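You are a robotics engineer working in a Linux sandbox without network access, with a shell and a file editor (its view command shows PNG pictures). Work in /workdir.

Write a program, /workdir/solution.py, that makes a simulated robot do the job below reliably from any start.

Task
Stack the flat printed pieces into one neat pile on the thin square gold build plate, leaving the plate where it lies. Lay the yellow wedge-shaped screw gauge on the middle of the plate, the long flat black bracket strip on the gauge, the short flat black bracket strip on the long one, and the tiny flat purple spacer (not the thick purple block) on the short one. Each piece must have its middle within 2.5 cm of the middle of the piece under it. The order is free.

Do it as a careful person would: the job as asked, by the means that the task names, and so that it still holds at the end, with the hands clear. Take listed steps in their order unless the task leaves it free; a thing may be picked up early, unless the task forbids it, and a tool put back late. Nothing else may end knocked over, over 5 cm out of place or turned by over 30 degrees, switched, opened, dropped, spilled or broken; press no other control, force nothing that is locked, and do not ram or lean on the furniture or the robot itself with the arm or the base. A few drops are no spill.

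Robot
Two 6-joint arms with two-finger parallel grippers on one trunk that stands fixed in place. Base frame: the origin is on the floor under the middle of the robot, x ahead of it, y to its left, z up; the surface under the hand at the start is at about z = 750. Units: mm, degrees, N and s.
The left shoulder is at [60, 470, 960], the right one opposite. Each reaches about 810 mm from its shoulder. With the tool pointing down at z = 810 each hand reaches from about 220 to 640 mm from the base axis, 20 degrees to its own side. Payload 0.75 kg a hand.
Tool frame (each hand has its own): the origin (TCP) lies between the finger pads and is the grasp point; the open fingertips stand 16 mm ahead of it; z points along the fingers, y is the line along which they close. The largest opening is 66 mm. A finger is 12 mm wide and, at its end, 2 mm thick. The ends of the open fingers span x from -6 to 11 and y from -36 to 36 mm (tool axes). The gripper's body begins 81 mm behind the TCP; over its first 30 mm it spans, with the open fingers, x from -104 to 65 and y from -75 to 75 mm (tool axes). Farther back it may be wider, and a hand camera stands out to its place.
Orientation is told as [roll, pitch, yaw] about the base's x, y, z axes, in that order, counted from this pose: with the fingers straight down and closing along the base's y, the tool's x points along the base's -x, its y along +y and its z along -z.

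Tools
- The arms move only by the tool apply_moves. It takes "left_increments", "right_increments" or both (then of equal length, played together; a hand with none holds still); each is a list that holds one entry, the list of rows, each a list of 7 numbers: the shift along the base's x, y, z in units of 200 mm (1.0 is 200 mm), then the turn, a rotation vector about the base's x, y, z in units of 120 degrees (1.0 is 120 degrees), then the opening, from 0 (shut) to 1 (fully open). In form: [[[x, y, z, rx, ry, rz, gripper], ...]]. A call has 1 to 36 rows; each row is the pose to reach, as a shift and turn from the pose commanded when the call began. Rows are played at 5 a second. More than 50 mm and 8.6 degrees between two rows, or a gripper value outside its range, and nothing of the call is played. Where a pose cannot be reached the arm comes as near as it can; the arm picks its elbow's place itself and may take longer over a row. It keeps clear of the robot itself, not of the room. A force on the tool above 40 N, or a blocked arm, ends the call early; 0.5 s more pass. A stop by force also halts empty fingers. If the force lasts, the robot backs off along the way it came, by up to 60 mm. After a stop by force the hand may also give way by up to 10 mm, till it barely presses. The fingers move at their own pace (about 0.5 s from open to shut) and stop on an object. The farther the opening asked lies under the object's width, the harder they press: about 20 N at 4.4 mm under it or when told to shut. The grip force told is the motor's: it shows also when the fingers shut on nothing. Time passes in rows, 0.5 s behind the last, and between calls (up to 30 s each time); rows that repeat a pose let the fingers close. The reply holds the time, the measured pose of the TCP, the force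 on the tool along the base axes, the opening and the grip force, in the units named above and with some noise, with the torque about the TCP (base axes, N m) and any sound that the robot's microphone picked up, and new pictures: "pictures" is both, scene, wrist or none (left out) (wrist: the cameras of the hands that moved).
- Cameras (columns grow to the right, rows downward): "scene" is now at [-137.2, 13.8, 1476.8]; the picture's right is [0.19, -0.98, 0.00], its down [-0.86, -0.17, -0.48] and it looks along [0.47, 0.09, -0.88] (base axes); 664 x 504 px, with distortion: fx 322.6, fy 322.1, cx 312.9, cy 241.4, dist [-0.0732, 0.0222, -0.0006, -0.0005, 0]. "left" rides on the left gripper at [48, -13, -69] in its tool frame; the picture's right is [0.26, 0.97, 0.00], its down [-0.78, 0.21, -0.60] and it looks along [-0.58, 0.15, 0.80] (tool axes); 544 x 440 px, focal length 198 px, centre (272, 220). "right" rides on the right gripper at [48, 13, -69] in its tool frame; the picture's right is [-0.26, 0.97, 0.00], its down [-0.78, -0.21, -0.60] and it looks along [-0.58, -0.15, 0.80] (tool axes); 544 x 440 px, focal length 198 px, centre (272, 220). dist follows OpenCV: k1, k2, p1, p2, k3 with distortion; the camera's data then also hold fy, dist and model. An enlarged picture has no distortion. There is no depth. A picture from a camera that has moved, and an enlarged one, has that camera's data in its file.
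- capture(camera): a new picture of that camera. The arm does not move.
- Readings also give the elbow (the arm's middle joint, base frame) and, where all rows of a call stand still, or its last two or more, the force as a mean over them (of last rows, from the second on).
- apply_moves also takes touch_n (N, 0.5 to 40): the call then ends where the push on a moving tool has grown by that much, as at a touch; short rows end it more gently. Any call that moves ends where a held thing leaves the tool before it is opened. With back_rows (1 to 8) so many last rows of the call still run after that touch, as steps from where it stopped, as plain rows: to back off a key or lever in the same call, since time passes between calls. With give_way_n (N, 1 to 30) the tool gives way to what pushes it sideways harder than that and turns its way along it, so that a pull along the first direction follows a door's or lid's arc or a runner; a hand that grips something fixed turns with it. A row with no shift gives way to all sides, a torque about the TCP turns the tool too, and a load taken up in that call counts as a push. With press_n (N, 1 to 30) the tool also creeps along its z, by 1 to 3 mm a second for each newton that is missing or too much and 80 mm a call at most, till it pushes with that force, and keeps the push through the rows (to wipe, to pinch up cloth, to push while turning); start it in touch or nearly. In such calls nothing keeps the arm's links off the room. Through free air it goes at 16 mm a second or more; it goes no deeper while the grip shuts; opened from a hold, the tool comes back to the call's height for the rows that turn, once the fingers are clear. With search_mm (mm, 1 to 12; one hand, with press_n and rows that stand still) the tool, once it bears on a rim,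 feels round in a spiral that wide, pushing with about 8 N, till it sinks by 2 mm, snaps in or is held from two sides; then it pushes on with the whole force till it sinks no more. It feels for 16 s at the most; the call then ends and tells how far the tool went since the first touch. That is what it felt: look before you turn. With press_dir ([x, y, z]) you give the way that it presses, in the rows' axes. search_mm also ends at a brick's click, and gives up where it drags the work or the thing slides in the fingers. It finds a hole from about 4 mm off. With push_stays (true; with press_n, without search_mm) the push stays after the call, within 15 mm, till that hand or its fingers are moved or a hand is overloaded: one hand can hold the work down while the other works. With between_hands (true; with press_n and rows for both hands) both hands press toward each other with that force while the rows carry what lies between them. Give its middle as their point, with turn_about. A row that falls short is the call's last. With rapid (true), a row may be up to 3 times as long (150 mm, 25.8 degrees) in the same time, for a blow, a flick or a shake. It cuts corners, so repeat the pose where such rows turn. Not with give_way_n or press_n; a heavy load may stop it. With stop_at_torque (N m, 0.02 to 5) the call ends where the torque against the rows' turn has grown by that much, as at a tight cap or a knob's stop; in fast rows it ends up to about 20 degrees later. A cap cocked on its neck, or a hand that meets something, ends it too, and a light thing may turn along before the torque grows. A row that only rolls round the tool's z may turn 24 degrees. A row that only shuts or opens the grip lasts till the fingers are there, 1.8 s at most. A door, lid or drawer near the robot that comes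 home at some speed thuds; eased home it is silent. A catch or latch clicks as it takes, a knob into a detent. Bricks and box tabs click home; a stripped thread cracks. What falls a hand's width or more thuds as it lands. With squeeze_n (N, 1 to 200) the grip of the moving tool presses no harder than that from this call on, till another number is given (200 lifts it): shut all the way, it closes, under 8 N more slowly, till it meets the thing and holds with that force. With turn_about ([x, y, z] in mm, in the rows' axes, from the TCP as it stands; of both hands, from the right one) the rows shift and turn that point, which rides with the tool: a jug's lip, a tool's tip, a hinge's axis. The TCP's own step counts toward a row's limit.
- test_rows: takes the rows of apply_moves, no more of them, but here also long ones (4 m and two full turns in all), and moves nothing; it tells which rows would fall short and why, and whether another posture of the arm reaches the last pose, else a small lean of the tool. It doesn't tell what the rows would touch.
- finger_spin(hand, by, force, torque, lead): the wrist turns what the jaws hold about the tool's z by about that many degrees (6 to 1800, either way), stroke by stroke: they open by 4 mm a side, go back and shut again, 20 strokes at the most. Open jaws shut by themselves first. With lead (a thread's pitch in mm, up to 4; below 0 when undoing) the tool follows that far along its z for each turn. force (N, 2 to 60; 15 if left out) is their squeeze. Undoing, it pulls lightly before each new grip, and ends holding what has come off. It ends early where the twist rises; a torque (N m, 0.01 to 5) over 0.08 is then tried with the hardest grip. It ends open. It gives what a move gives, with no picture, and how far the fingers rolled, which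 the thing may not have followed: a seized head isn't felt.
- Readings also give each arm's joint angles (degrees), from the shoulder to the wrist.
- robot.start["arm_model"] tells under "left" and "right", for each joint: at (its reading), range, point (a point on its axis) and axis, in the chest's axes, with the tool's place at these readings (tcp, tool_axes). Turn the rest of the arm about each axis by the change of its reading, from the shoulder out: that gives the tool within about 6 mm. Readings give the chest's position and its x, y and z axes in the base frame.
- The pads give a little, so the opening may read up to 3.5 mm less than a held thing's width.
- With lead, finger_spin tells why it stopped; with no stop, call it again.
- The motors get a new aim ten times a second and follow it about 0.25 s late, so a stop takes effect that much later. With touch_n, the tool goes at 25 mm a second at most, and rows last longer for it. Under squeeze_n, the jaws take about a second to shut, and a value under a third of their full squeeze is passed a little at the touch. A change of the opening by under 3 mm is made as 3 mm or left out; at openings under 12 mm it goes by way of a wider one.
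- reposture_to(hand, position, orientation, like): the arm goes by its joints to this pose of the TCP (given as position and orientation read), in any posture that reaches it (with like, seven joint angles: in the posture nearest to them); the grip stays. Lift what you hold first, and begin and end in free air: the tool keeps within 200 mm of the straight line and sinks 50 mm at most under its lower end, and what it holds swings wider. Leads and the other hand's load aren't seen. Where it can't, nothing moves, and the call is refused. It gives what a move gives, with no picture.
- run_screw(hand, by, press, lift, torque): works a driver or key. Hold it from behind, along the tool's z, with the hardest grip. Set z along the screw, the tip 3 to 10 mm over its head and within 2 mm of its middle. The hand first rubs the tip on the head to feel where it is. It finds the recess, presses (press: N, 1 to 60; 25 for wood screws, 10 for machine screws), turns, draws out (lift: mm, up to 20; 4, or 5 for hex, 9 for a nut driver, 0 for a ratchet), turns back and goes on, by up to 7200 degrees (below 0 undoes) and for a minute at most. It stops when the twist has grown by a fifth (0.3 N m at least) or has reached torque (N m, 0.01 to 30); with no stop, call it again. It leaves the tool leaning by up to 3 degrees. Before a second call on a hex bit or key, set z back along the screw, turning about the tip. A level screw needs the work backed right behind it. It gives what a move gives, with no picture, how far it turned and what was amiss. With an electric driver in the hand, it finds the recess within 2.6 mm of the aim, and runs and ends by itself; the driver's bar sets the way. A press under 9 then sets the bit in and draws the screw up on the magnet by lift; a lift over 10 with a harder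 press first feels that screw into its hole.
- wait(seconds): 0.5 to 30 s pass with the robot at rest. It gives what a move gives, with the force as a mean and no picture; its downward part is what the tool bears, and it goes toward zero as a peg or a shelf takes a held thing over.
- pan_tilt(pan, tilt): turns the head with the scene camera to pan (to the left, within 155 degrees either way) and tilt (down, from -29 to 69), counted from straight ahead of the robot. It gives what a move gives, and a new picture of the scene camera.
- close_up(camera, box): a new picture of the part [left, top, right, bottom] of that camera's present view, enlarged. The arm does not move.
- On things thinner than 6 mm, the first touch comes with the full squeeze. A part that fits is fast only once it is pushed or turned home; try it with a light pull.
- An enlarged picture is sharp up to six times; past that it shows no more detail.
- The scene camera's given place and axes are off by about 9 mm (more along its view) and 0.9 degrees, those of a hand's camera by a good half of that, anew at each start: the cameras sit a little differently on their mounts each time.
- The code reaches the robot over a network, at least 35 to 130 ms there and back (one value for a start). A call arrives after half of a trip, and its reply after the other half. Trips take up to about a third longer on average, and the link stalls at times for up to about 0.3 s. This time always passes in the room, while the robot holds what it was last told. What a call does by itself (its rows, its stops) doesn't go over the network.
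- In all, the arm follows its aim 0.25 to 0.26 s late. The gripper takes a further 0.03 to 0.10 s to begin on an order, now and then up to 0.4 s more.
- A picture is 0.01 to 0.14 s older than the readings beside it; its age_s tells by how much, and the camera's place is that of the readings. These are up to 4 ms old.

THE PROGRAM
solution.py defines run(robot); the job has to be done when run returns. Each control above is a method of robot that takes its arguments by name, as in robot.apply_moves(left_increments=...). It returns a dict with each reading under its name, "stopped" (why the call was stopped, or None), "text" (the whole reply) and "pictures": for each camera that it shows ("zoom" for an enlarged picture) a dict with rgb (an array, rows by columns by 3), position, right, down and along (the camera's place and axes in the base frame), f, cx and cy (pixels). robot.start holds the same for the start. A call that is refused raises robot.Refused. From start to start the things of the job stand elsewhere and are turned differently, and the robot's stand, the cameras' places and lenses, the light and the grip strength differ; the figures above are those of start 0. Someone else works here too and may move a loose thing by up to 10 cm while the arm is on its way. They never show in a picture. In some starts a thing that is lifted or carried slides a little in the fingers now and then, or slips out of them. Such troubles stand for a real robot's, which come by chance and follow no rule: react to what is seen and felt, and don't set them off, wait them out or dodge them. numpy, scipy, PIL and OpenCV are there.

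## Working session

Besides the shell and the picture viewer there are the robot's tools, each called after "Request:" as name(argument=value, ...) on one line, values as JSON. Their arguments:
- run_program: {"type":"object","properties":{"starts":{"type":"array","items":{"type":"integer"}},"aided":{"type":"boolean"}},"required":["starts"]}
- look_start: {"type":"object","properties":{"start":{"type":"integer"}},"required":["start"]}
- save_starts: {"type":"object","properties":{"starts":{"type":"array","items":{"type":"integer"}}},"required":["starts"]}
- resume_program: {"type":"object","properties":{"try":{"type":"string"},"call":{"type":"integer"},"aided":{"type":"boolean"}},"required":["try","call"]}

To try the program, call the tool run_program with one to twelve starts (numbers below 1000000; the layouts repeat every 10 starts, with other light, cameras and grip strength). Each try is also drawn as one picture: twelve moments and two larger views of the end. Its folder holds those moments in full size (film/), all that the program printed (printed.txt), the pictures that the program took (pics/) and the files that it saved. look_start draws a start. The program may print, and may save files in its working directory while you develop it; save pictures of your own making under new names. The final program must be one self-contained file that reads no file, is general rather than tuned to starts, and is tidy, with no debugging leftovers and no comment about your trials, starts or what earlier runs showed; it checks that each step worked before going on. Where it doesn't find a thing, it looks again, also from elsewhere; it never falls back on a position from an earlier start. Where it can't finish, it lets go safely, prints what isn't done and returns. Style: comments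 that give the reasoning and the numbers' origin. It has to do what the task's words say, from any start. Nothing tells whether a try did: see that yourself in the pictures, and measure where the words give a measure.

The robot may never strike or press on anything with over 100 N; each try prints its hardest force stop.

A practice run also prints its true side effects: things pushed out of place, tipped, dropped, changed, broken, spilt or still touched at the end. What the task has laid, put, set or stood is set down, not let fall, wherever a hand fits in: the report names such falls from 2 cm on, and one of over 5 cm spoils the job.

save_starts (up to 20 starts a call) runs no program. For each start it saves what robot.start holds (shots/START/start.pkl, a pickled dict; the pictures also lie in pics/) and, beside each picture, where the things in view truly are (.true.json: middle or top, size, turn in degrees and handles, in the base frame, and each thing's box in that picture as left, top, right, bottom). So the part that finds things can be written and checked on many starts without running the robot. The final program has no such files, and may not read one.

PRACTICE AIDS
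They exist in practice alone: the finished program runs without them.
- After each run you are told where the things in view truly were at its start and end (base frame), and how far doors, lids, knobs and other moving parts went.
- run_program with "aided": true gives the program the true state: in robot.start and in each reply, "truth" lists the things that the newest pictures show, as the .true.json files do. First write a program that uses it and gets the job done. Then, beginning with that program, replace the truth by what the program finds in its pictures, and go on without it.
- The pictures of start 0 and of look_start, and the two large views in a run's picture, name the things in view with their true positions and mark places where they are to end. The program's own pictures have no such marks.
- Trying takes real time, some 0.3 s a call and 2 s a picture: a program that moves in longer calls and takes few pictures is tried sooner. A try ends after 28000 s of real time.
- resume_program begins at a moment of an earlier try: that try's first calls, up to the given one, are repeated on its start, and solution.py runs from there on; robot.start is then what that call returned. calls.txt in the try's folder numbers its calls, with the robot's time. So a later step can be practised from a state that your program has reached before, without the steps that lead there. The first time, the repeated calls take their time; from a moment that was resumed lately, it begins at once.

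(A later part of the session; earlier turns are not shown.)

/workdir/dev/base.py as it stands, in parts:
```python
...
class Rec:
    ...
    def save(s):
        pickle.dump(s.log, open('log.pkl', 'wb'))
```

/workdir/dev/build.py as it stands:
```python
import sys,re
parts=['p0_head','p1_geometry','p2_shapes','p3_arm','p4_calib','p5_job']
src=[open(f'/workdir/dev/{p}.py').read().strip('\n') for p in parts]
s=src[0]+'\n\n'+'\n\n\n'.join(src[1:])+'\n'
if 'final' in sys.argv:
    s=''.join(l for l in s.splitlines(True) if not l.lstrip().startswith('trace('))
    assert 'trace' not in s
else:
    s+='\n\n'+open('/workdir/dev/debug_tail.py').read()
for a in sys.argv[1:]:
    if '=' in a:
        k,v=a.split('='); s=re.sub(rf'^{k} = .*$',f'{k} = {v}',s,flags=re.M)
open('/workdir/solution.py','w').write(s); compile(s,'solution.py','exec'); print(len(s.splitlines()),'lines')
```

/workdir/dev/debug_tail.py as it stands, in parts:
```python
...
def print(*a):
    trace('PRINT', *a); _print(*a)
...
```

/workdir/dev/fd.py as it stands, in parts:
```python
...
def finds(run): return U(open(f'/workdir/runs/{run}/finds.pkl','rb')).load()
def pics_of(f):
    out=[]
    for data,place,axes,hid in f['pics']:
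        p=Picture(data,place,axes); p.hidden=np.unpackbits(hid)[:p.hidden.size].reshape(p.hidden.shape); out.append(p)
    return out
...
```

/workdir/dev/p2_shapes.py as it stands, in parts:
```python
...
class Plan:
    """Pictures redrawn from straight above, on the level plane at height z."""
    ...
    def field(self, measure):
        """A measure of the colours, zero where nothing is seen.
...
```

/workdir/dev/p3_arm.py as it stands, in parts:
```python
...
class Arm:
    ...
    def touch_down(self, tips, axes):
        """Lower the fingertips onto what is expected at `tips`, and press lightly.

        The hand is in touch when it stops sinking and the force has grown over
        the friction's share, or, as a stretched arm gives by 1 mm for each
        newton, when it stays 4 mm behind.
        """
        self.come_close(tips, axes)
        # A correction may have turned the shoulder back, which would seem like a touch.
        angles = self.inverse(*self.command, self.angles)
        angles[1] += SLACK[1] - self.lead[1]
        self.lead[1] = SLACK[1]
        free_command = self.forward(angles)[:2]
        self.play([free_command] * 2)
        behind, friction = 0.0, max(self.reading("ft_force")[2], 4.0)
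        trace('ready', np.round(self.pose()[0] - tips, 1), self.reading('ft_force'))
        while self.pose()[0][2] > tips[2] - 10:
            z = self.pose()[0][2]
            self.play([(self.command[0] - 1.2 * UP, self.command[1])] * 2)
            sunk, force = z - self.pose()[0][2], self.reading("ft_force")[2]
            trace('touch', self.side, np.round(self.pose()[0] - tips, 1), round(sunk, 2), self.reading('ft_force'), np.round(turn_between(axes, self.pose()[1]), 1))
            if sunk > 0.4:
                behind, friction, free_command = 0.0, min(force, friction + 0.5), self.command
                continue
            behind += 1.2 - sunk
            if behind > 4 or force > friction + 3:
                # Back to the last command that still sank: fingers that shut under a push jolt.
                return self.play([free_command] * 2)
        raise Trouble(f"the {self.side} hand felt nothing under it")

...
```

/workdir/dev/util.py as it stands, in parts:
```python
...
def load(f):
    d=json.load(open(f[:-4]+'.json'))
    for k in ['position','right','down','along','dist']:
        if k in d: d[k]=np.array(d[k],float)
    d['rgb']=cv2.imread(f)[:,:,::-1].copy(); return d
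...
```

```bash
cd /workdir/dev; cat > edit.py <<'E'
def edit(p,pairs):
    p='/workdir/dev/'+p; s=open(p).read()
    for a,b in pairs:
        assert s.count(a)==1,(s.count(a),a); s=s.replace(a,b)
    open(p,'w').write(s)
E
python3 - <<'E'
from edit import edit
edit('p3_arm.py',[
('''        newton, when it stays 4 mm behind.
''','''        newton, when it stays 4 mm behind.  Friction can hold it back as much,
        so it must stay farther behind the higher it still is.
'''),
('''if behind > 4 or force''','''if behind > 4 + max(0, z - tips[2]) or force'''),
])
E
python3 build.py
```

```text
1615 lines
```

Request:
run_program(starts=[40,42,43,44,45,47,49,56], aided=true)

```text
start 40: the program ran to its end; ended at 318 s after 244 calls; force stops 0; side effects: none; picture: runs/022_start40/film.png
truly, at the start (base frame, mm): screw gauge middle [270.0, 208.0, 751.0], turned -90.0 degrees; gold build plate middle [323.0, -11.0, 751.0], turned 148.0 degrees; long flat bracket middle [283.0, -177.0, 751.0], turned 0.0 degrees; short flat bracket middle [390.0, 284.0, 751.0], turned 0.0 degrees; purple spacer middle [260.0, -290.0, 753.0], turned -50.0 degrees; sanding block middle [520.0, 170.0, 765.0], turned -86.0 degrees; kitchen scale tare button middle [511.0, -208.0, 769.0], slid to -0.0 (shut 0.0, open 2.0); brass brush middle [547.0, 320.0, 756.0], turned -5.0 degrees; sponge middle [520.0, 20.0, 766.0]; kitchen scale middle [595.0, -150.0, 759.0], turned -88.0 degrees; short hex key middle [663.0, 218.0, 751.0], turned -102.0 degrees; pliers middle [487.0, -372.0, 758.0], turned -86.0 degrees; press handle middle [621.0, -370.0, 954.0], slid to -0.0 (shut 0.0, open 58.0); lab beaker middle [670.0, 90.0, 797.0], turned -90.0 degrees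; iron's lead middle [669.0, -326.0, 972.0]; long hex key middle [709.0, 264.0, 751.0], turned -65.0 degrees
truly, at the end (base frame, mm): screw gauge middle [323.0, -4.0, 753.0], turned -39.0 degrees; gold build plate middle [323.0, -11.0, 751.0], turned 148.0 degrees; long flat bracket middle [319.0, -10.0, 755.0], turned -30.0 degrees; short flat bracket middle [318.0, -7.0, 758.0], turned -30.0 degrees; purple spacer middle [317.0, -7.0, 763.0], turned -29.0 degrees; pliers middle [487.0, -372.0, 758.0], turned -86.0 degrees; press handle middle [621.0, -370.0, 954.0], slid to -0.0 (shut 0.0, open 58.0); printed block middle [550.0, -510.0, 760.0], turned -90.0 degrees; brass brush middle [547.0, 320.0, 756.0], turned -5.0 degrees; kitchen scale tare button middle [511.0, -208.0, 769.0], slid to -0.0 (shut 0.0, open 2.0); glue stick middle [495.0, -640.0, 798.0], turned -90.0 degrees; iron's lead middle [669.0, -326.0, 972.0]; printed block middle [550.0, -590.0, 760.0], turned -90.0 degrees; sanding block middle [520.0, 170.0, 765.0], turned -86.0 degrees; insert press switch middle [672.0, -411.0, 792.0], turned to -12.0 degrees (shut -12.0, open 12.0); failed print middle [640.0, -512.0, 756.0], turned -115.0 degrees
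truly, parts that move: kitchen scale tare button slides from 0 (shut) to 2 (open) mm: -0 at the start, -0 to -0 on the way, -0 at the end; press handle slides from 0 (shut) to 58 (open) mm: -0 at the start, -0 to -0 on the way, -0 at the end; insert press switch turns from -12 (shut) to 12 (open) degrees: -12 at the start, -12 to -12 on the way, -12 at the end
Taking a new look: the short flat bracket is not seen where it was.
The pile is complete.

start 42: the program ran to its end; ended at 307 s after 230 calls; force stops 0; side effects: none; picture: runs/022_start42/film.png
truly, at the start (base frame, mm): screw gauge middle [378.0, 237.0, 751.0], turned -90.0 degrees; gold build plate middle [314.0, -55.0, 751.0], turned -103.0 degrees; long flat bracket middle [336.0, -177.0, 751.0], turned 0.0 degrees; short flat bracket middle [363.0, 76.0, 751.0], turned 0.0 degrees; purple spacer middle [409.0, -318.0, 753.0], turned -144.0 degrees; sanding block middle [520.0, 120.0, 765.0], turned -86.0 degrees; kitchen scale tare button middle [511.0, -258.0, 769.0], slid to -0.0 (shut 0.0, open 2.0); brass brush middle [547.0, 270.0, 756.0], turned -5.0 degrees; sponge middle [520.0, -30.0, 766.0]; kitchen scale middle [595.0, -200.0, 759.0], turned -88.0 degrees; filament end middle [609.0, 194.0, 752.0], turned -96.0 degrees; pliers middle [487.0, -422.0, 758.0], turned -86.0 degrees; press handle middle [621.0, -420.0, 954.0], slid to -0.0 (shut 0.0, open 58.0); iron's lead middle [669.0, -376.0, 972.0]; short hex key middle [663.0, 168.0, 751.0], turned -102.0 degrees; lid middle [750.0, -180.0, 913.0], turned -90.0 degrees
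truly, at the end (base frame, mm): screw gauge middle [324.0, -50.0, 753.0], turned -33.0 degrees; gold build plate middle [314.0, -55.0, 751.0], turned -103.0 degrees; long flat bracket middle [319.0, -55.0, 755.0], turned -25.0 degrees; short flat bracket middle [320.0, -54.0, 758.0], turned -24.0 degrees; purple spacer middle [317.0, -56.0, 763.0], turned 157.0 degrees; pliers middle [487.0, -422.0, 758.0], turned -86.0 degrees; press handle middle [621.0, -420.0, 954.0], slid to -0.0 (shut 0.0, open 58.0); kitchen scale tare button middle [511.0, -258.0, 769.0], slid to -0.0 (shut 0.0, open 2.0); iron's lead middle [669.0, -376.0, 972.0]; brass brush middle [547.0, 270.0, 756.0], turned -5.0 degrees; printed block middle [550.0, -560.0, 760.0], turned -90.0 degrees; glue stick middle [495.0, -690.0, 798.0], turned -90.0 degrees; printed block middle [550.0, -640.0, 760.0], turned -90.0 degrees; sanding block middle [520.0, 120.0, 765.0], turned -86.0 degrees; kitchen scale middle [595.0, -200.0, 759.0], turned -88.0 degrees; insert press switch middle [671.0, -461.0, 792.0], turned to -12.0 degrees (shut -12.0, open 12.0)
truly, parts that move: kitchen scale tare button slides from 0 (shut) to 2 (open) mm: -0 at the start, -0 to -0 on the way, -0 at the end; press handle slides from 0 (shut) to 58 (open) mm: -0 at the start, -0 to -0 on the way, -0 at the end; insert press switch turns from -12 (shut) to 12 (open) degrees: -12 at the start, -12 to -12 on the way, -12 at the end
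The pile is complete.

start 43: the program ran to its end; ended at 320 s after 257 calls; force stops 0; side effects: none; picture: runs/022_start43/film.png
truly, at the start (base frame, mm): screw gauge middle [283.0, 203.0, 751.0], turned -90.0 degrees; gold build plate middle [296.0, -8.0, 751.0], turned 76.0 degrees; long flat bracket middle [387.0, -284.0, 751.0], turned 0.0 degrees; short flat bracket middle [403.0, 194.0, 751.0], turned 0.0 degrees; purple spacer middle [315.0, -231.0, 753.0], turned -173.0 degrees; kitchen scale tare button middle [511.0, -208.0, 769.0], slid to -0.0 (shut 0.0, open 2.0); pliers middle [487.0, -372.0, 758.0], turned -86.0 degrees; press handle middle [621.0, -370.0, 954.0], slid to -0.0 (shut 0.0, open 58.0); kitchen scale middle [595.0, -150.0, 759.0], turned -88.0 degrees; sanding block middle [520.0, 170.0, 765.0], turned -86.0 degrees; iron's lead middle [669.0, -326.0, 972.0]; sponge middle [520.0, 20.0, 766.0]; brass brush middle [547.0, 320.0, 756.0], turned -5.0 degrees; lid middle [750.0, -130.0, 913.0], turned -90.0 degrees; insert press switch middle [672.0, -411.0, 792.0], turned to -12.0 degrees (shut -12.0, open 12.0); alcohol bottle middle [750.0, -130.0, 834.0], turned -90.0 degrees
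truly, at the end (base frame, mm): screw gauge middle [295.0, 2.0, 753.0], turned -24.0 degrees; gold build plate middle [296.0, -8.0, 751.0], turned 76.0 degrees; long flat bracket middle [289.0, -4.0, 755.0], turned -15.0 degrees; short flat bracket middle [291.0, -4.0, 758.0], turned -15.0 degrees; purple spacer middle [291.0, -3.0, 763.0], turned 166.0 degrees; pliers middle [487.0, -372.0, 758.0], turned -86.0 degrees; press handle middle [621.0, -370.0, 954.0], slid to -0.0 (shut 0.0, open 58.0); brass brush middle [547.0, 320.0, 756.0], turned -5.0 degrees; printed block middle [550.0, -510.0, 760.0], turned -90.0 degrees; kitchen scale tare button middle [511.0, -208.0, 769.0], slid to -0.0 (shut 0.0, open 2.0); iron's lead middle [669.0, -326.0, 972.0]; sanding block middle [520.0, 170.0, 765.0], turned -86.0 degrees; printed block middle [550.0, -590.0, 760.0], turned -90.0 degrees; insert press switch middle [672.0, -411.0, 792.0], turned to -12.0 degrees (shut -12.0, open 12.0); failed print middle [640.0, -512.0, 756.0], turned -115.0 degrees
truly, parts that move: kitchen scale tare button slides from 0 (shut) to 2 (open) mm: -0 at the start, -0 to -0 on the way, -0 at the end; press handle slides from 0 (shut) to 58 (open) mm: -0 at the start, -0 to -0 on the way, -0 at the end; insert press switch turns from -12 (shut) to 12 (open) degrees: -12 at the start, -12 to -12 on the way, -12 at the end
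Taking a new look: the purple spacer is not seen where it was.
The pile is complete.

start 44: the program ran to its end; ended at 305 s after 229 calls; force stops 0; side effects: none; picture: runs/022_start44/film.png
truly, at the start (base frame, mm): screw gauge middle [373.0, 157.0, 751.0], turned -90.0 degrees; gold build plate middle [294.0, -44.0, 751.0], turned 160.0 degrees; long flat bracket middle [365.0, -259.0, 751.0], turned 0.0 degrees; short flat bracket middle [421.0, 197.0, 751.0], turned 0.0 degrees; purple spacer middle [286.0, -207.0, 753.0], turned 53.0 degrees; kitchen scale tare button middle [511.0, -208.0, 769.0], slid to -0.0 (shut 0.0, open 2.0); sanding block middle [520.0, 170.0, 765.0], turned -86.0 degrees; sponge middle [520.0, 20.0, 766.0]; kitchen scale middle [595.0, -150.0, 759.0], turned -88.0 degrees; pliers middle [487.0, -372.0, 758.0], turned -86.0 degrees; press handle middle [621.0, -370.0, 954.0], slid to -0.0 (shut 0.0, open 58.0); brass brush middle [547.0, 320.0, 756.0], turned -5.0 degrees; lab beaker middle [670.0, 90.0, 797.0], turned -90.0 degrees; iron's lead middle [669.0, -326.0, 972.0]; short hex key middle [663.0, 218.0, 751.0], turned -102.0 degrees; lid middle [750.0, -130.0, 913.0], turned -90.0 degrees
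truly, at the end (base frame, mm): screw gauge middle [303.0, -44.0, 753.0], turned -21.0 degrees; gold build plate middle [295.0, -44.0, 751.0], turned 160.0 degrees; long flat bracket middle [300.0, -51.0, 755.0], turned -13.0 degrees; short flat bracket middle [300.0, -53.0, 758.0], turned -12.0 degrees; purple spacer middle [302.0, -51.0, 763.0], turned -13.0 degrees; pliers middle [487.0, -372.0, 758.0], turned -86.0 degrees; press handle middle [621.0, -370.0, 954.0], slid to -0.0 (shut 0.0, open 58.0); brass brush middle [547.0, 320.0, 756.0], turned -5.0 degrees; printed block middle [550.0, -510.0, 760.0], turned -90.0 degrees; kitchen scale tare button middle [511.0, -208.0, 769.0], slid to -0.0 (shut 0.0, open 2.0); glue stick middle [495.0, -640.0, 798.0], turned -90.0 degrees; iron's lead middle [669.0, -326.0, 972.0]; sanding block middle [520.0, 170.0, 765.0], turned -86.0 degrees; printed block middle [550.0, -590.0, 760.0], turned -90.0 degrees; insert press switch middle [672.0, -411.0, 792.0], turned to -12.0 degrees (shut -12.0, open 12.0); failed print middle [640.0, -512.0, 756.0], turned -115.0 degrees
truly, parts that move: kitchen scale tare button slides from 0 (shut) to 2 (open) mm: -0 at the start, -0 to -0 on the way, -0 at the end; press handle slides from 0 (shut) to 58 (open) mm: -0 at the start, -0 to -0 on the way, -0 at the end; insert press switch turns from -12 (shut) to 12 (open) degrees: -12 at the start, -12 to -12 on the way, -12 at the end
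The pile is complete.

start 45: the program ran to its end; ended at 336 s after 249 calls; force stops 0; side effects: none; picture: runs/022_start45/film.png
truly, at the start (base frame, mm): screw gauge middle [396.0, 195.0, 751.0], turned -90.0 degrees; gold build plate middle [352.0, 0.0, 751.0], turned -87.0 degrees; long flat bracket middle [326.0, -318.0, 751.0], turned 0.0 degrees; short flat bracket middle [398.0, 125.0, 751.0], turned 0.0 degrees; purple spacer middle [384.0, -156.0, 753.0], turned 1.0 degrees; sponge middle [520.0, -30.0, 766.0]; kitchen scale tare button middle [511.0, -258.0, 769.0], slid to -0.0 (shut 0.0, open 2.0); kitchen scale middle [595.0, -200.0, 759.0], turned -88.0 degrees; sanding block middle [520.0, 120.0, 765.0], turned -86.0 degrees; printed cup middle [690.0, -60.0, 785.0], turned -90.0 degrees; pliers middle [487.0, -422.0, 758.0], turned -86.0 degrees; lab beaker middle [670.0, 40.0, 797.0], turned -90.0 degrees; lid middle [750.0, -180.0, 913.0], turned -90.0 degrees; press handle middle [621.0, -420.0, 954.0], slid to -0.0 (shut 0.0, open 58.0); iron's lead middle [669.0, -376.0, 972.0]; brass brush middle [547.0, 270.0, 756.0], turned -5.0 degrees
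truly, at the end (base frame, mm): screw gauge middle [359.0, -9.0, 753.0], turned 174.0 degrees; gold build plate middle [352.0, -1.0, 751.0], turned -87.0 degrees; long flat bracket middle [360.0, 5.0, 755.0], turned 2.0 degrees; purple spacer middle [363.0, -2.0, 763.0], turned -1.0 degrees; pliers middle [487.0, -422.0, 758.0], turned -86.0 degrees; press handle middle [621.0, -420.0, 954.0], slid to -0.0 (shut 0.0, open 58.0); kitchen scale tare button middle [511.0, -258.0, 769.0], slid to -0.0 (shut 0.0, open 2.0); iron's lead middle [669.0, -376.0, 972.0]; brass brush middle [547.0, 270.0, 756.0], turned -5.0 degrees; printed block middle [550.0, -560.0, 760.0], turned -90.0 degrees; glue stick middle [495.0, -690.0, 798.0], turned -90.0 degrees; printed block middle [550.0, -640.0, 760.0], turned -90.0 degrees; sanding block middle [520.0, 120.0, 765.0], turned -86.0 degrees; kitchen scale middle [595.0, -200.0, 759.0], turned -88.0 degrees; insert press switch middle [671.0, -461.0, 792.0], turned to -12.0 degrees (shut -12.0, open 12.0)
truly, parts that move: kitchen scale tare button slides from 0 (shut) to 2 (open) mm: -0 at the start, -0 to -0 on the way, -0 at the end; press handle slides from 0 (shut) to 58 (open) mm: -0 at the start, -0 to -0 on the way, -0 at the end; insert press switch turns from -12 (shut) to 12 (open) degrees: -12 at the start, -12 to -12 on the way, -12 at the end
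Taking a new look: the screw gauge is not seen where it was.
The pile is complete.

start 47: the program ran to its end; ended at 303 s after 237 calls; force stops 0; side effects: none; picture: runs/022_start47/film.png
truly, at the start (base frame, mm): screw gauge middle [314.0, 186.0, 751.0], turned -90.0 degrees; gold build plate middle [329.0, -20.0, 751.0], turned -20.0 degrees; long flat bracket middle [338.0, -286.0, 751.0], turned 0.0 degrees; short flat bracket middle [311.0, 129.0, 751.0], turned 0.0 degrees; purple spacer middle [396.0, -245.0, 753.0], turned -159.0 degrees; kitchen scale tare button middle [511.0, -258.0, 769.0], slid to -0.0 (shut 0.0, open 2.0); kitchen scale middle [595.0, -200.0, 759.0], turned -88.0 degrees; press handle middle [621.0, -420.0, 954.0], slid to -0.0 (shut 0.0, open 58.0); iron's lead middle [669.0, -376.0, 972.0]; sponge middle [520.0, -30.0, 766.0]; pliers middle [487.0, -422.0, 758.0], turned -86.0 degrees; sanding block middle [520.0, 120.0, 765.0], turned -86.0 degrees; lid middle [750.0, -180.0, 913.0], turned -90.0 degrees; printed cup middle [690.0, -60.0, 785.0], turned -90.0 degrees; alcohol bottle middle [750.0, -180.0, 834.0], turned -90.0 degrees; brass brush middle [547.0, 270.0, 756.0], turned -5.0 degrees
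truly, at the end (base frame, mm): screw gauge middle [334.0, -6.0, 753.0], turned -29.0 degrees; gold build plate middle [329.0, -20.0, 751.0], turned -20.0 degrees; long flat bracket middle [328.0, -14.0, 755.0], turned -20.0 degrees; short flat bracket middle [329.0, -14.0, 758.0], turned -20.0 degrees; purple spacer middle [326.0, -13.0, 763.0], turned 159.0 degrees; pliers middle [487.0, -422.0, 758.0], turned -86.0 degrees; press handle middle [621.0, -420.0, 954.0], slid to -0.0 (shut 0.0, open 58.0); kitchen scale tare button middle [511.0, -258.0, 769.0], slid to -0.0 (shut 0.0, open 2.0); iron's lead middle [669.0, -376.0, 972.0]; brass brush middle [547.0, 270.0, 756.0], turned -5.0 degrees; printed block middle [550.0, -560.0, 760.0], turned -90.0 degrees; glue stick middle [495.0, -690.0, 798.0], turned -90.0 degrees; printed block middle [550.0, -640.0, 760.0], turned -90.0 degrees; sanding block middle [520.0, 120.0, 765.0], turned -86.0 degrees; kitchen scale middle [595.0, -200.0, 759.0], turned -88.0 degrees; insert press switch middle [671.0, -461.0, 792.0], turned to -12.0 degrees (shut -12.0, open 12.0)
truly, parts that move: kitchen scale tare button slides from 0 (shut) to 2 (open) mm: -0 at the start, -0 to -0 on the way, -0 at the end; press handle slides from 0 (shut) to 58 (open) mm: -0 at the start, -0 to -0 on the way, -0 at the end; insert press switch turns from -12 (shut) to 12 (open) degrees: -12 at the start, -12 to -12 on the way, -12 at the end
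The pile is complete.

start 49: the program ran to its end; ended at 308 s after 233 calls; force stops 0; side effects: none; picture: runs/022_start49/film.png
truly, at the start (base frame, mm): screw gauge middle [361.0, 233.0, 751.0], turned -90.0 degrees; gold build plate middle [387.0, 8.0, 751.0], turned 178.0 degrees; long flat bracket middle [443.0, -108.0, 751.0], turned 0.0 degrees; short flat bracket middle [447.0, 231.0, 751.0], turned 0.0 degrees; purple spacer middle [321.0, -248.0, 753.0], turned -7.0 degrees; kitchen scale tare button middle [611.0, -158.0, 769.0], slid to -0.0 (shut 0.0, open 2.0); sanding block middle [620.0, 220.0, 765.0], turned -86.0 degrees; pliers middle [587.0, -322.0, 758.0], turned -86.0 degrees; brass brush middle [647.0, 370.0, 756.0], turned -5.0 degrees; kitchen scale middle [695.0, -100.0, 759.0], turned -88.0 degrees; sponge middle [620.0, 70.0, 766.0]; press handle middle [721.0, -320.0, 954.0], slid to -0.0 (shut 0.0, open 58.0); short hex key middle [763.0, 268.0, 751.0], turned -102.0 degrees; iron's lead middle [769.0, -277.0, 972.0]; lab beaker middle [770.0, 140.0, 797.0], turned -90.0 degrees; failed print middle [792.0, 414.0, 756.0], turned -70.0 degrees
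truly, at the end (base frame, mm): screw gauge middle [388.0, 10.0, 753.0], turned -8.0 degrees; gold build plate middle [388.0, 8.0, 751.0], turned 178.0 degrees; long flat bracket middle [389.0, 5.0, 755.0], turned 1.0 degrees; short flat bracket middle [387.0, 8.0, 758.0], turned 2.0 degrees; purple spacer middle [386.0, 8.0, 763.0], turned 2.0 degrees; pliers middle [587.0, -322.0, 758.0], turned -86.0 degrees; filament end middle [599.0, -495.0, 752.0], turned -82.0 degrees; glue stick middle [595.0, -590.0, 798.0], turned -90.0 degrees; large brass insert middle [650.0, -460.0, 772.0], slid to 0.0 (shut 0.0, open 6.0); printed block middle [650.0, -460.0, 760.0], turned -90.0 degrees; press handle middle [721.0, -320.0, 954.0], slid to -0.0 (shut 0.0, open 58.0); brass brush middle [647.0, 370.0, 756.0], turned -5.0 degrees; sanding block middle [620.0, 220.0, 765.0], turned -86.0 degrees; printed block middle [650.0, -540.0, 760.0], turned -90.0 degrees
truly, parts that move: kitchen scale tare button slides from 0 (shut) to 2 (open) mm: -0 at the start, -0 to -0 on the way, -0 at the end; press handle slides from 0 (shut) to 58 (open) mm: -0 at the start, -0 to -0 on the way, -0 at the end; large brass insert slides from 0 (shut) to 6 (open) mm: 0 at the start, 0 to 0 on the way, 0 at the end; top grey drawer unit drawer slides from 0 (shut) to 455 (open) mm: 0 at the start, 0 to 0 on the way, 0 at the end; insert press switch turns from -12 (shut) to 12 (open) degrees: -12 at the start, -12 to -12 on the way, -12 at the end
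The pile is complete.

start 56: the program ran to its end; ended at 342 s after 254 calls; force stops 0; side effects: none; picture: runs/022_start56/film.png
truly, at the start (base frame, mm): screw gauge middle [273.0, 230.0, 751.0], turned -90.0 degrees; gold build plate middle [329.0, -41.0, 751.0], turned 174.0 degrees; long flat bracket middle [347.0, -189.0, 751.0], turned 0.0 degrees; short flat bracket middle [424.0, 204.0, 751.0], turned 0.0 degrees; purple spacer middle [235.0, -204.0, 753.0], turned -89.0 degrees; sanding block middle [520.0, 120.0, 765.0], turned -86.0 degrees; brass brush middle [547.0, 270.0, 756.0], turned -5.0 degrees; filament end middle [609.0, 195.0, 752.0], turned -96.0 degrees; sponge middle [520.0, -30.0, 766.0]; short hex key middle [663.0, 168.0, 751.0], turned -102.0 degrees; lab beaker middle [670.0, 40.0, 797.0], turned -90.0 degrees; kitchen scale tare button middle [511.0, -258.0, 769.0], slid to -0.0 (shut 0.0, open 2.0); long hex key middle [709.0, 214.0, 751.0], turned -65.0 degrees; failed print middle [691.0, 314.0, 756.0], turned -70.0 degrees; kitchen scale middle [595.0, -200.0, 759.0], turned -88.0 degrees
truly, at the end (base frame, mm): screw gauge middle [337.0, -46.0, 753.0], turned -96.0 degrees; gold build plate middle [330.0, -40.0, 751.0], turned 173.0 degrees; long flat bracket middle [328.0, -46.0, 755.0], turned 93.0 degrees; short flat bracket middle [328.0, -51.0, 758.0], turned -67.0 degrees; purple spacer middle [326.0, -50.0, 763.0], turned -67.0 degrees; pliers middle [487.0, -421.0, 758.0], turned -86.0 degrees; press handle middle [621.0, -420.0, 954.0], slid to -0.0 (shut 0.0, open 58.0); kitchen scale tare button middle [511.0, -258.0, 769.0], slid to -0.0 (shut 0.0, open 2.0); iron's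 lead middle [669.0, -376.0, 972.0]; brass brush middle [547.0, 270.0, 756.0], turned -5.0 degrees; printed block middle [550.0, -560.0, 760.0], turned -90.0 degrees; glue stick middle [495.0, -690.0, 798.0], turned -90.0 degrees; printed block middle [550.0, -640.0, 760.0], turned -90.0 degrees; sanding block middle [520.0, 120.0, 765.0], turned -86.0 degrees; kitchen scale middle [595.0, -200.0, 759.0], turned -88.0 degrees; insert press switch middle [672.0, -461.0, 792.0], turned to -12.0 degrees (shut -12.0, open 12.0)
truly, parts that move: kitchen scale tare button slides from 0 (shut) to 2 (open) mm: -0 at the start, -0 to -0 on the way, -0 at the end; press handle slides from 0 (shut) to 58 (open) mm: -0 at the start, -0 to -0 on the way, -0 at the end; insert press switch turns from -12 (shut) to 12 (open) degrees: -12 at the start, -12 to -12 on the way, -12 at the end
Taking a new look: the left arm was stopped: stopped in row 13 (left hand): the held thing left the tool; the commanded pose is now the measured one.
Taking a new look: the left arm was stopped: stopped in row 3 (left hand): the held thing left the tool; the commanded pose is now the measured one.
The pile is complete.
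```

```bash
cd /workdir; for s in 45 40 43 56; do echo == $s; python3 dev/ev.py 022_start$s 0 9999 b | cut -c1-170 | grep -v "grip\|note hold" | awk '/PRINT|again|eased|anywhere/{if(p~/^ +T/ && $0!~/anywhere/)print p; print} {p=$0}' | tail -n +5; done
```

```text
== 45
      T gauge [306, 222, 751] -97 0 [750, 753]
45 again gauge 12 [395.3 193.8 -90. ] 749.5 -> None best [382. , 183.8, -112.4], -0.49
48 again gauge 25 [395.3 193.8 -90. ] 749.5 -> None best [414.2, 171.9, -89.5], -0.49
48 PRINT the gauge is not seen where it was.
58 again gauge 12 [395.3 193.8 -90. ] 749.5 -> None best [383.1, 186. , -75.8], -0.49
58 anywhere gauge [305.1 221.4 -97.2] 0.89
      T gauge [358, -9, 754] 174 0 [752, 756]
95 eased [1.2 -0.5 0.4] 29.7
      T long [360, 1, 756] 3 1 [755, 758] | gauge [359, -8, 753] 174 0 [751, 754]
143 eased [1.9 0.1 -0.1] 15.5
      T short [361, 1, 758] 2 0 [757, 759] | long [360, 0, 755] 3 0 [754, 757]
191 eased [-0.9 1.5 -0.4] 12.5
      T spacer [363, -2, 763] -1 0 [759, 766] | long [360, 5, 755] 2 0 [754, 757] | short [362, -2, 758] 1 0 [757, 759]
234 eased [0.9 0.8 0.4] 9.5
249 again gauge 12 [365. -1.4 173.8] 750.5 -> None best [367.1, 10.1, 163.8], 0.33
249 anywhere gauge None best [520.9, -41.3, -95.3], 0.25
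249 PRINT The pile is complete.
== 40
      T gauge [322, -5, 754] -39 0 [752, 755]
76 eased [-1.5 2.1 0.2] 30.2
      T gauge [322, -5, 753] -39 0 [751, 754]
80 again gauge 15 [323.4 -14.5 -41.5] 750.4 -> [319.2 -11.5 -39.1] 0.86
      T long [306, -48, 775] -30 1 [774, 777]
106 again gauge 8 [319.2 -11.5 -39.1] 750.4 -> [325.4 -15.1 -39.7] 0.83
      T long [318, -9, 756] -30 0 [755, 757] | gauge [323, -4, 753] -39 0 [751, 754]
124 eased [1. 1.8 -0.7] 15.4
      T long [318, -9, 755] -30 0 [754, 757] | short [373, 278, 751] 0 0 [750, 753]
133 again short 25 [395. 282.5 -0.3] 749.4 -> [381.5 277.9 -0.4] 0.89
      T short [314, 255, 751] 7 0 [750, 752]
136 again short 25 [381.5 277.9 -0.4] 749.4 -> None best [363.6, 261.9, 8.5], 0.17
136 PRINT the short is not seen where it was.
146 again short 12 [381.5 277.9 -0.4] 749.4 -> None best [391.3, 276.7, -10.7], 0.12
146 anywhere short [318.7 253.9 6.5] 0.84
      T short [318, -8, 758] -30 0 [757, 760] | long [319, -10, 755] -30 0 [754, 757]
184 eased [0.5 0.5 0.2] 12.5
      T spacer [317, -7, 763] -29 0 [759, 766] | long [319, -10, 755] -30 0 [754, 756] | short [318, -7, 758] -30 0 [756, 759]
229 eased [0.6 0.4 0.1] 9.3
      T long [319, -10, 755] -30 0 [754, 757] | short [318, -7, 758] -30 0 [757, 759]
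244 PRINT The pile is complete.
== 43
      T gauge [294, 1, 753] -23 0 [751, 755]
83 eased [-0.2 0.9 -0.4] 30
      T long [289, -1, 758] -15 0 [756, 759] | gauge [295, 2, 753] -24 0 [751, 754]
131 eased [0.6 3.8 0.9] 15.6
      T long [289, -1, 755] -15 0 [754, 757]
135 again long 15 [292.8 -3.6 -13.5] 754.1 -> [291.4 1.1 -14. ] 0.62
      T short [292, -1, 758] -14 0 [757, 759] | long [290, -2, 755] -15 0 [754, 756] | gauge [295, 2, 753] -24 0 [751, 754]
179 eased [0.8 0.2 -0.4] 12.5
      T long [289, -4, 755] -15 0 [754, 757] | short [291, -4, 758] -15 0 [757, 759]
183 again short 15 [291.2 1.9 -13.2] 756.1 -> [292.9 -1.3 -14.6] 0.61
188 again spacer 25 [319. -228.9 7.1] 750.1 -> None best None
188 PRINT the spacer is not seen where it was.
201 again spacer 25 [318.9 -228.9 7.4] 750.1 -> None best None
203 again spacer 12 [318.9 -228.9 7.4] 750.1 -> None best None
206 again spacer 25 [318.9 -228.9 7.4] 750.1 -> None best None
208 again spacer 12 [318.9 -228.9 7.4] 750.1 -> None best None
      T spacer [291, -3, 765] 164 1 [762, 769] | long [289, -4, 755] -15 0 [754, 756] | short [291, -4, 758] -15 0 [756, 759]
242 eased [1.8 0.7 2.4] 9.4
      T long [289, -4, 755] -15 0 [754, 757] | short [291, -4, 758] -15 0 [757, 759] | spacer [291, -3, 763] 166 0 [759, 766]
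257 PRINT The pile is complete.
== 56
      T gauge [299, 12, 753] -83 0 [751, 754]
61 PRINT the left arm was stopped: stopped in row 13 left hand: the held thing left the tool; the commanded pose 
73 anywhere gauge [294.6 10.4 -83.8] 0.92
      T gauge [337, -47, 753] -96 0 [752, 755]
113 eased [-0.3 -0.3 -0.3] 29.3
      T long [328, -47, 756] 93 0 [755, 757] | plate [330, -40, 751] 173 0 [750, 751] | gauge [337, -46, 753] -96 0 [751, 754]
160 eased [-0.8 -0.8 -0.1] 15.4
      T short [328, -52, 758] -67 0 [757, 759]
189 PRINT the left arm was stopped: stopped in row 3 left hand: the held thing left the tool; the commanded pose i
201 anywhere short [331.1 -52.3 -69.1] 0.46
      T spacer [326, -50, 763] -67 0 [759, 767] | long [328, -46, 755] 93 0 [754, 756] | short [328, -51, 758] -67 0 [756, 759]
239 eased [-1.5 0.7 0.5] 9.3
      T long [328, -46, 755] 93 0 [754, 757] | short [328, -51, 758] -67 0 [757, 759] | spacer [326, -50, 763] -67 0 [759, 766]
254 PRINT The pile is complete.
```

```bash
cd /workdir; awk -F'[][]' '$2>=216 && $2<=238' runs/022_start45/trace.txt | grep -v " J " | cut -c1-130; cat dev/fd.py | head -60; python3 - <<'E'
import pickle,numpy as np
from PIL import Image
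log=pickle.load(open('/workdir/runs/022_start43/log.pkl','rb'))
ims=[list(log[i][2]['pictures'].values())[0]['rgb'] for i in (188,203,246)]
Image.fromarray(np.hstack([np.array(Image.fromarray(i).resize((420,340))) for i in ims])).save('/workdir/dev/m.png')
E
```

```text
[216]    TRUTH purple spacer [386.0, -155.0, 755.0] 0.0 0 [752.0, 759.0]
[216] liftoff 1.31
[217]    TRUTH purple spacer [384.0, -157.0, 782.0] 0.0 0 [779.0, 786.0]
[217] note hold 9.5 6.6 [ 389.6 -158.8  777.8]
[218]    TRUTH purple spacer [370.0, -37.0, 780.0] 0.0 0 [777.0, 784.0]
[218] note hold 9.5 7.2 [376.6 -38.7 775.6]
[219]    best (array([368.6,  -4.3,  -0.6]), np.float64(0.65))
[219] again short flat bracket 8 [369.2  -3.3   0.1] 755.5 -> [368.6  -4.3  -0.6]
[220]    TRUTH purple spacer [362.0, -1.0, 780.0] 0.0 0 [776.0, 783.0]
[221]    TRUTH purple spacer [362.0, -1.0, 775.0] -1.0 0 [772.0, 779.0]
[221] down [-0.1  1.4 12.8] [7.5, 11.3, 1.4]
[222]    TRUTH purple spacer [360.0, -3.0, 770.0] 0.0 0 [766.0, 773.0]
[222] down [-1.5 -1.1  7.4] [9.2, 13.7, -1.0]
[223]    TRUTH purple spacer [364.0, 0.0, 774.0] -1.0 1 [770.0, 777.0]
[223] down [ 2.   2.7 11.3] [1.4, 2.7, 3.9]
[224]    TRUTH purple spacer [362.0, -4.0, 767.0] -1.0 0 [763.0, 770.0]
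[224] down [-0.1 -1.8  4.3] [0.3, 0.8, 4.3]
[225]    TRUTH purple spacer [362.0, -4.0, 765.0] -1.0 0 [761.0, 768.0]
[225] down [-0.3 -1.9  2.7] [-11.0, -19.1, 3.6]
[226] ready [-0.2 -1.7  2.6] [-10.3, -17.7, 4.4]
[227]    TRUTH purple spacer [362.0, -3.0, 764.0] -1.0 0 [760.0, 767.0]
[227] touch right [ 0.1 -1.1  1.1] 1.59 [-10.9, -18.3, 2.1] [-0.3 -0.  -0.1]
[228] touch right [ 0.1 -0.9  1.1] 0.0 [-9.0, -16.7, 3.0] [-0.3 -0.  -0.1]
[229]    TRUTH purple spacer [362.0, -2.0, 763.0] -1.0 0 [760.0, 767.0]
[229] touch right [ 0.6 -0.1  1.2] -0.1 [-1.9, -3.7, 4.7] [-0.2 -0.1 -0.1]
[230]    TRUTH long flat bracket [360.0, 4.0, 755.0] 2.0 0 [754.0, 756.0]
[230]    TRUTH short flat bracket [362.0, -2.0, 758.0] 1.0 0 [756.0, 759.0]
[230]    TRUTH purple spacer [362.0, -3.0, 762.0] -1.0 0 [759.0, 766.0]
[230] touch right [ 0.5 -0.3 -0.1] 1.29 [-6.5, -10.1, 5.8] [-0.2 -0.  -0.1]
[231]    TRUTH long flat bracket [360.0, 5.0, 755.0] 2.0 0 [754.0, 756.0]
[231]    TRUTH purple spacer [362.0, -2.0, 762.0] -1.0 0 [759.0, 766.0]
[231] touch right [ 0.6 -0.1 -0.1] 0.0 [-6.7, -9.2, 6.6] [-0.2 -0.  -0.1]
[233]    TRUTH short flat bracket [362.0, -2.0, 758.0] 1.0 1 [756.0, 759.0]
[233]    TRUTH purple spacer [363.0, -2.0, 762.0] -1.0 0 [759.0, 766.0]
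[233] liftoff 0.21
[234]    TRUTH long flat bracket [360.0, 5.0, 755.0] 2.0 0 [754.0, 757.0]
[234]    TRUTH short flat bracket [362.0, -2.0, 758.0] 1.0 0 [757.0, 759.0]
[234]    TRUTH purple spacer [363.0, -2.0, 763.0] -1.0 0 [759.0, 766.0]
[234] liftoff 0.51
[234] eased [0.9 0.8 0.4] 9.5
[235] opened [369.5  -3.5 758.2]
[238]    best (array([369.9,  -3.9,  -1.2]), 0.96)
[238] again purple spacer 15 [368.6  -4.3  -0.6] 757.5 -> [369.9  -3.9  -1.2]
exec(open('/workdir/dev/off.py').read())
import glob
NAMES={t.name:t for t in PILE}
class U(pickle.Unpickler):
    def find_class(s,m,n):
        return globals()[n] if n in('Spot','Sighting') else super().find_class(m,n)
def finds(run): return U(open(f'/workdir/runs/{run}/finds.pkl','rb')).load()
def pics_of(f):
    out=[]
    for data,place,axes,hid in f['pics']:
        p=Picture(data,place,axes); p.hidden=np.unpackbits(hid)[:p.hidden.size].reshape(p.hidden.shape); out.append(p)
    return out
def redo(f): return NAMES[f['name']].sightings(pics_of(f),*f['a'],**f['kw'])
def planview(f,centre=None,half=70,step=.35,z=None):
    t=NAMES[f['name']]; c=f['a'][0] if centre is None else centre
    plan=Plan(pics_of(f),c,half,(z or f['a'][2])+t.thickness,step)
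    rgb=np.stack([plan.field(lambda r,s,st,k=k:r[...,k]).real for k in (2,1,0)],-1)
    return plan,np.clip(rgb,0,255).astype(np.uint8)
def label(im,s): im=np.ascontiguousarray(im); cv2.putText(im,s,(3,14),0,.5,(0,255,0)); return im
```

View /workdir/dev/m.png

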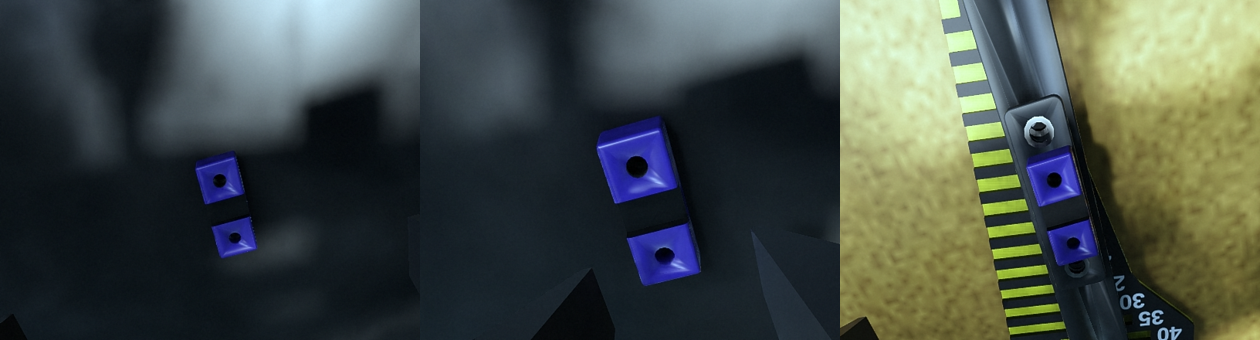

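```bash
cd /workdir/dev; cat > pcol.py <<'E'
exec(open('fd.py').read())
import sys
rows=[]
for d in sorted(glob.glob('/workdir/runs/0*')):
    run=d.split('/')[-1]
    if run[:3]<'014' or run[:3] in('016','020'): continue
    try: F=finds(run)
    except Exception as e: continue
    done=set()
    for f in F:
        if f['name']!='purple spacer' or 'purple spacer' not in f['truth']: continue
        pics=pics_of(f); kind='scene' if len(pics)>1 else 'hand'
        if kind in done: continue
        t=f['truth']['purple spacer']
        plan=Plan(pics,t[0][:2],28,t[0][2]+2,0.5)
        if not plan.seen.all(): continue
        rgb=np.stack([plan.field(lambda r,s,st,k=k:r[...,k]).real for k in range(3)],-1)
        m=rgb[...,2]-rgb[...,1]; sel=m>0.6*np.percentile(m,99)
        c=np.median(rgb[sel],0); bg=np.median(rgb[~sel],0); done.add(kind)
        # pliers
        s=''
        if kind=='scene':
            log=pickle.load(open(d+'/log.pkl','rb'))
            tt=[x for n,k,r in log[:12] for x in (r.get('truth') or []) if x['name']=='pliers'] if isinstance(log[0][2].get('truth'),list) else []
            if tt:
                plan=Plan(pics,tt[0]['centre'][:2],80,758,1.0); rgb=np.stack([plan.field(lambda r,s,st,k=k:r[...,k]).real for k in range(3)],-1)
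                m=rgb[...,2]-rgb[...,1]; p=np.median(rgb[m>0.6*np.percentile(m,99)],0); s=f'pliers r/g {p[0]/p[1]:.2f} g/b {p[1]/p[2]:.2f}'
        rows.append((kind,c[0]/c[1],c[1]/c[2],bg[0]/bg[1],bg[1]/bg[2]))
        print(run[-8:],kind,c.round(),f'r/g {c[0]/c[1]:.2f} g/b {c[1]/c[2]:.2f} bg {bg[0]/bg[1]:.2f} {bg[1]/bg[2]:.2f}',s)
E
python3 pcol.py | sort -k2,2 -s | awk '!seen[$1$2]++'
```

```text
_start20 hand [ 44.  34. 109.] r/g 1.29 g/b 0.31 bg 1.03 0.91 
_start22 hand [ 58.  46. 143.] r/g 1.27 g/b 0.32 bg 0.88 0.93 
_start23 hand [ 52.  44. 129.] r/g 1.20 g/b 0.34 bg 0.96 0.99 
4_start9 hand [ 43.  33. 104.] r/g 1.28 g/b 0.32 bg 1.01 1.06 
_start24 hand [ 67.  48. 137.] r/g 1.39 g/b 0.35 bg 1.06 1.09 
_start25 hand [ 43.  35. 114.] r/g 1.23 g/b 0.30 bg 0.94 0.93 
_start27 hand [35. 28. 95.] r/g 1.26 g/b 0.30 bg 0.95 0.97 
_start30 hand [ 44.  36. 107.] r/g 1.21 g/b 0.34 bg 1.02 1.00 
_start33 hand [ 41.  32. 103.] r/g 1.27 g/b 0.31 bg 1.00 0.95 
_start31 hand [ 60.  45. 144.] r/g 1.31 g/b 0.32 bg 0.97 0.95 
_start38 hand [ 54.  44. 123.] r/g 1.24 g/b 0.36 bg 0.99 1.04 
_start32 hand [ 68.  46. 133.] r/g 1.49 g/b 0.34 bg 1.04 1.00 
_start35 hand [ 44.  39. 104.] r/g 1.15 g/b 0.37 bg 1.05 0.98 
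_start36 hand [ 62.  45. 142.] r/g 1.37 g/b 0.32 bg 1.05 1.00 
_start37 hand [ 49.  37. 116.] r/g 1.33 g/b 0.32 bg 0.93 0.96 
_start48 hand [ 35.  30. 104.] r/g 1.16 g/b 0.29 bg 0.89 0.87 
_start40 hand [ 34.  28. 100.] r/g 1.20 g/b 0.29 bg 0.97 0.90 
_start42 hand [ 60.  41. 124.] r/g 1.46 g/b 0.33 bg 1.03 1.00 
_start43 hand [ 37.  39. 140.] r/g 0.94 g/b 0.28 bg 0.70 0.81 
_start44 hand [ 69.  52. 157.] r/g 1.32 g/b 0.33 bg 0.91 0.93 
_start45 hand [ 45.  37. 111.] r/g 1.23 g/b 0.33 bg 1.07 0.95 
_start47 hand [34. 26. 83.] r/g 1.30 g/b 0.32 bg 0.99 1.09 
_start56 hand [ 76.  58. 170.] r/g 1.31 g/b 0.34 bg 1.00 1.02 
_start20 scene [102.  81. 208.] r/g 1.26 g/b 0.39 bg 1.02 0.97 pliers r/g 0.70 g/b 0.64
_start22 scene [101.  83. 213.] r/g 1.21 g/b 0.39 bg 0.94 0.92 pliers r/g 0.68 g/b 0.65
_start23 scene [109.  85. 201.] r/g 1.29 g/b 0.42 bg 1.04 1.01 pliers r/g 0.72 g/b 0.66
4_start9 scene [120.  91. 208.] r/g 1.31 g/b 0.44 bg 1.06 1.09 pliers r/g 0.76 g/b 0.73
_start24 scene [115.  85. 188.] r/g 1.35 g/b 0.45 bg 1.12 1.07 pliers r/g 0.78 g/b 0.70
_start25 scene [ 96.  75. 207.] r/g 1.28 g/b 0.36 bg 1.03 0.92 pliers r/g 0.71 g/b 0.63
_start27 scene [ 95.  71. 177.] r/g 1.34 g/b 0.40 bg 1.05 1.02 pliers r/g 0.73 g/b 0.66
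_start30 scene [ 82.  63. 161.] r/g 1.31 g/b 0.39 bg 1.05 1.06 pliers r/g 0.71 g/b 0.65
_start31 scene [ 86.  65. 164.] r/g 1.34 g/b 0.39 bg 1.07 1.01 pliers r/g 0.72 g/b 0.66
_start33 scene [115.  87. 198.] r/g 1.32 g/b 0.44 bg 1.08 1.07 pliers r/g 0.74 g/b 0.70
_start36 scene [105.  78. 175.] r/g 1.35 g/b 0.44 bg 1.12 1.05 pliers r/g 0.76 g/b 0.66
_start38 scene [108.  84. 189.] r/g 1.29 g/b 0.44 bg 1.06 1.06 pliers r/g 0.76 g/b 0.71
_start35 scene [135. 102. 233.] r/g 1.32 g/b 0.44 bg 1.06 1.07 pliers r/g 0.76 g/b 0.71
_start32 scene [ 81.  59. 155.] r/g 1.37 g/b 0.38 bg 1.10 1.01 pliers r/g 0.74 g/b 0.66
_start37 scene [ 90.  66. 168.] r/g 1.36 g/b 0.39 bg 1.08 1.04 pliers r/g 0.74 g/b 0.66
_start48 scene [108.  87. 207.] r/g 1.25 g/b 0.42 bg 1.00 0.93 pliers r/g 0.72 g/b 0.68
_start40 scene [ 79.  62. 168.] r/g 1.27 g/b 0.37 bg 1.03 0.93 pliers r/g 0.70 g/b 0.61
_start42 scene [ 96.  71. 178.] r/g 1.34 g/b 0.40 bg 1.06 0.99 pliers r/g 0.74 g/b 0.67
_start43 scene [104.  82. 206.] r/g 1.26 g/b 0.40 bg 1.00 0.94 pliers r/g 0.69 g/b 0.63
_start44 scene [110.  87. 198.] r/g 1.25 g/b 0.44 bg 1.01 0.96 pliers r/g 0.73 g/b 0.67
_start45 scene [112.  82. 195.] r/g 1.37 g/b 0.42 bg 1.13 1.03 pliers r/g 0.77 g/b 0.69
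_start47 scene [ 93.  67. 162.] r/g 1.38 g/b 0.42 bg 1.10 1.13 pliers r/g 0.76 g/b 0.69
_start49 scene [122.  95. 210.] r/g 1.29 g/b 0.45 bg 1.03 1.01 pliers r/g 0.76 g/b 0.71
_start56 scene [119.  91. 192.] r/g 1.31 g/b 0.47 bg 1.10 1.09 pliers r/g 0.76 g/b 0.72
```

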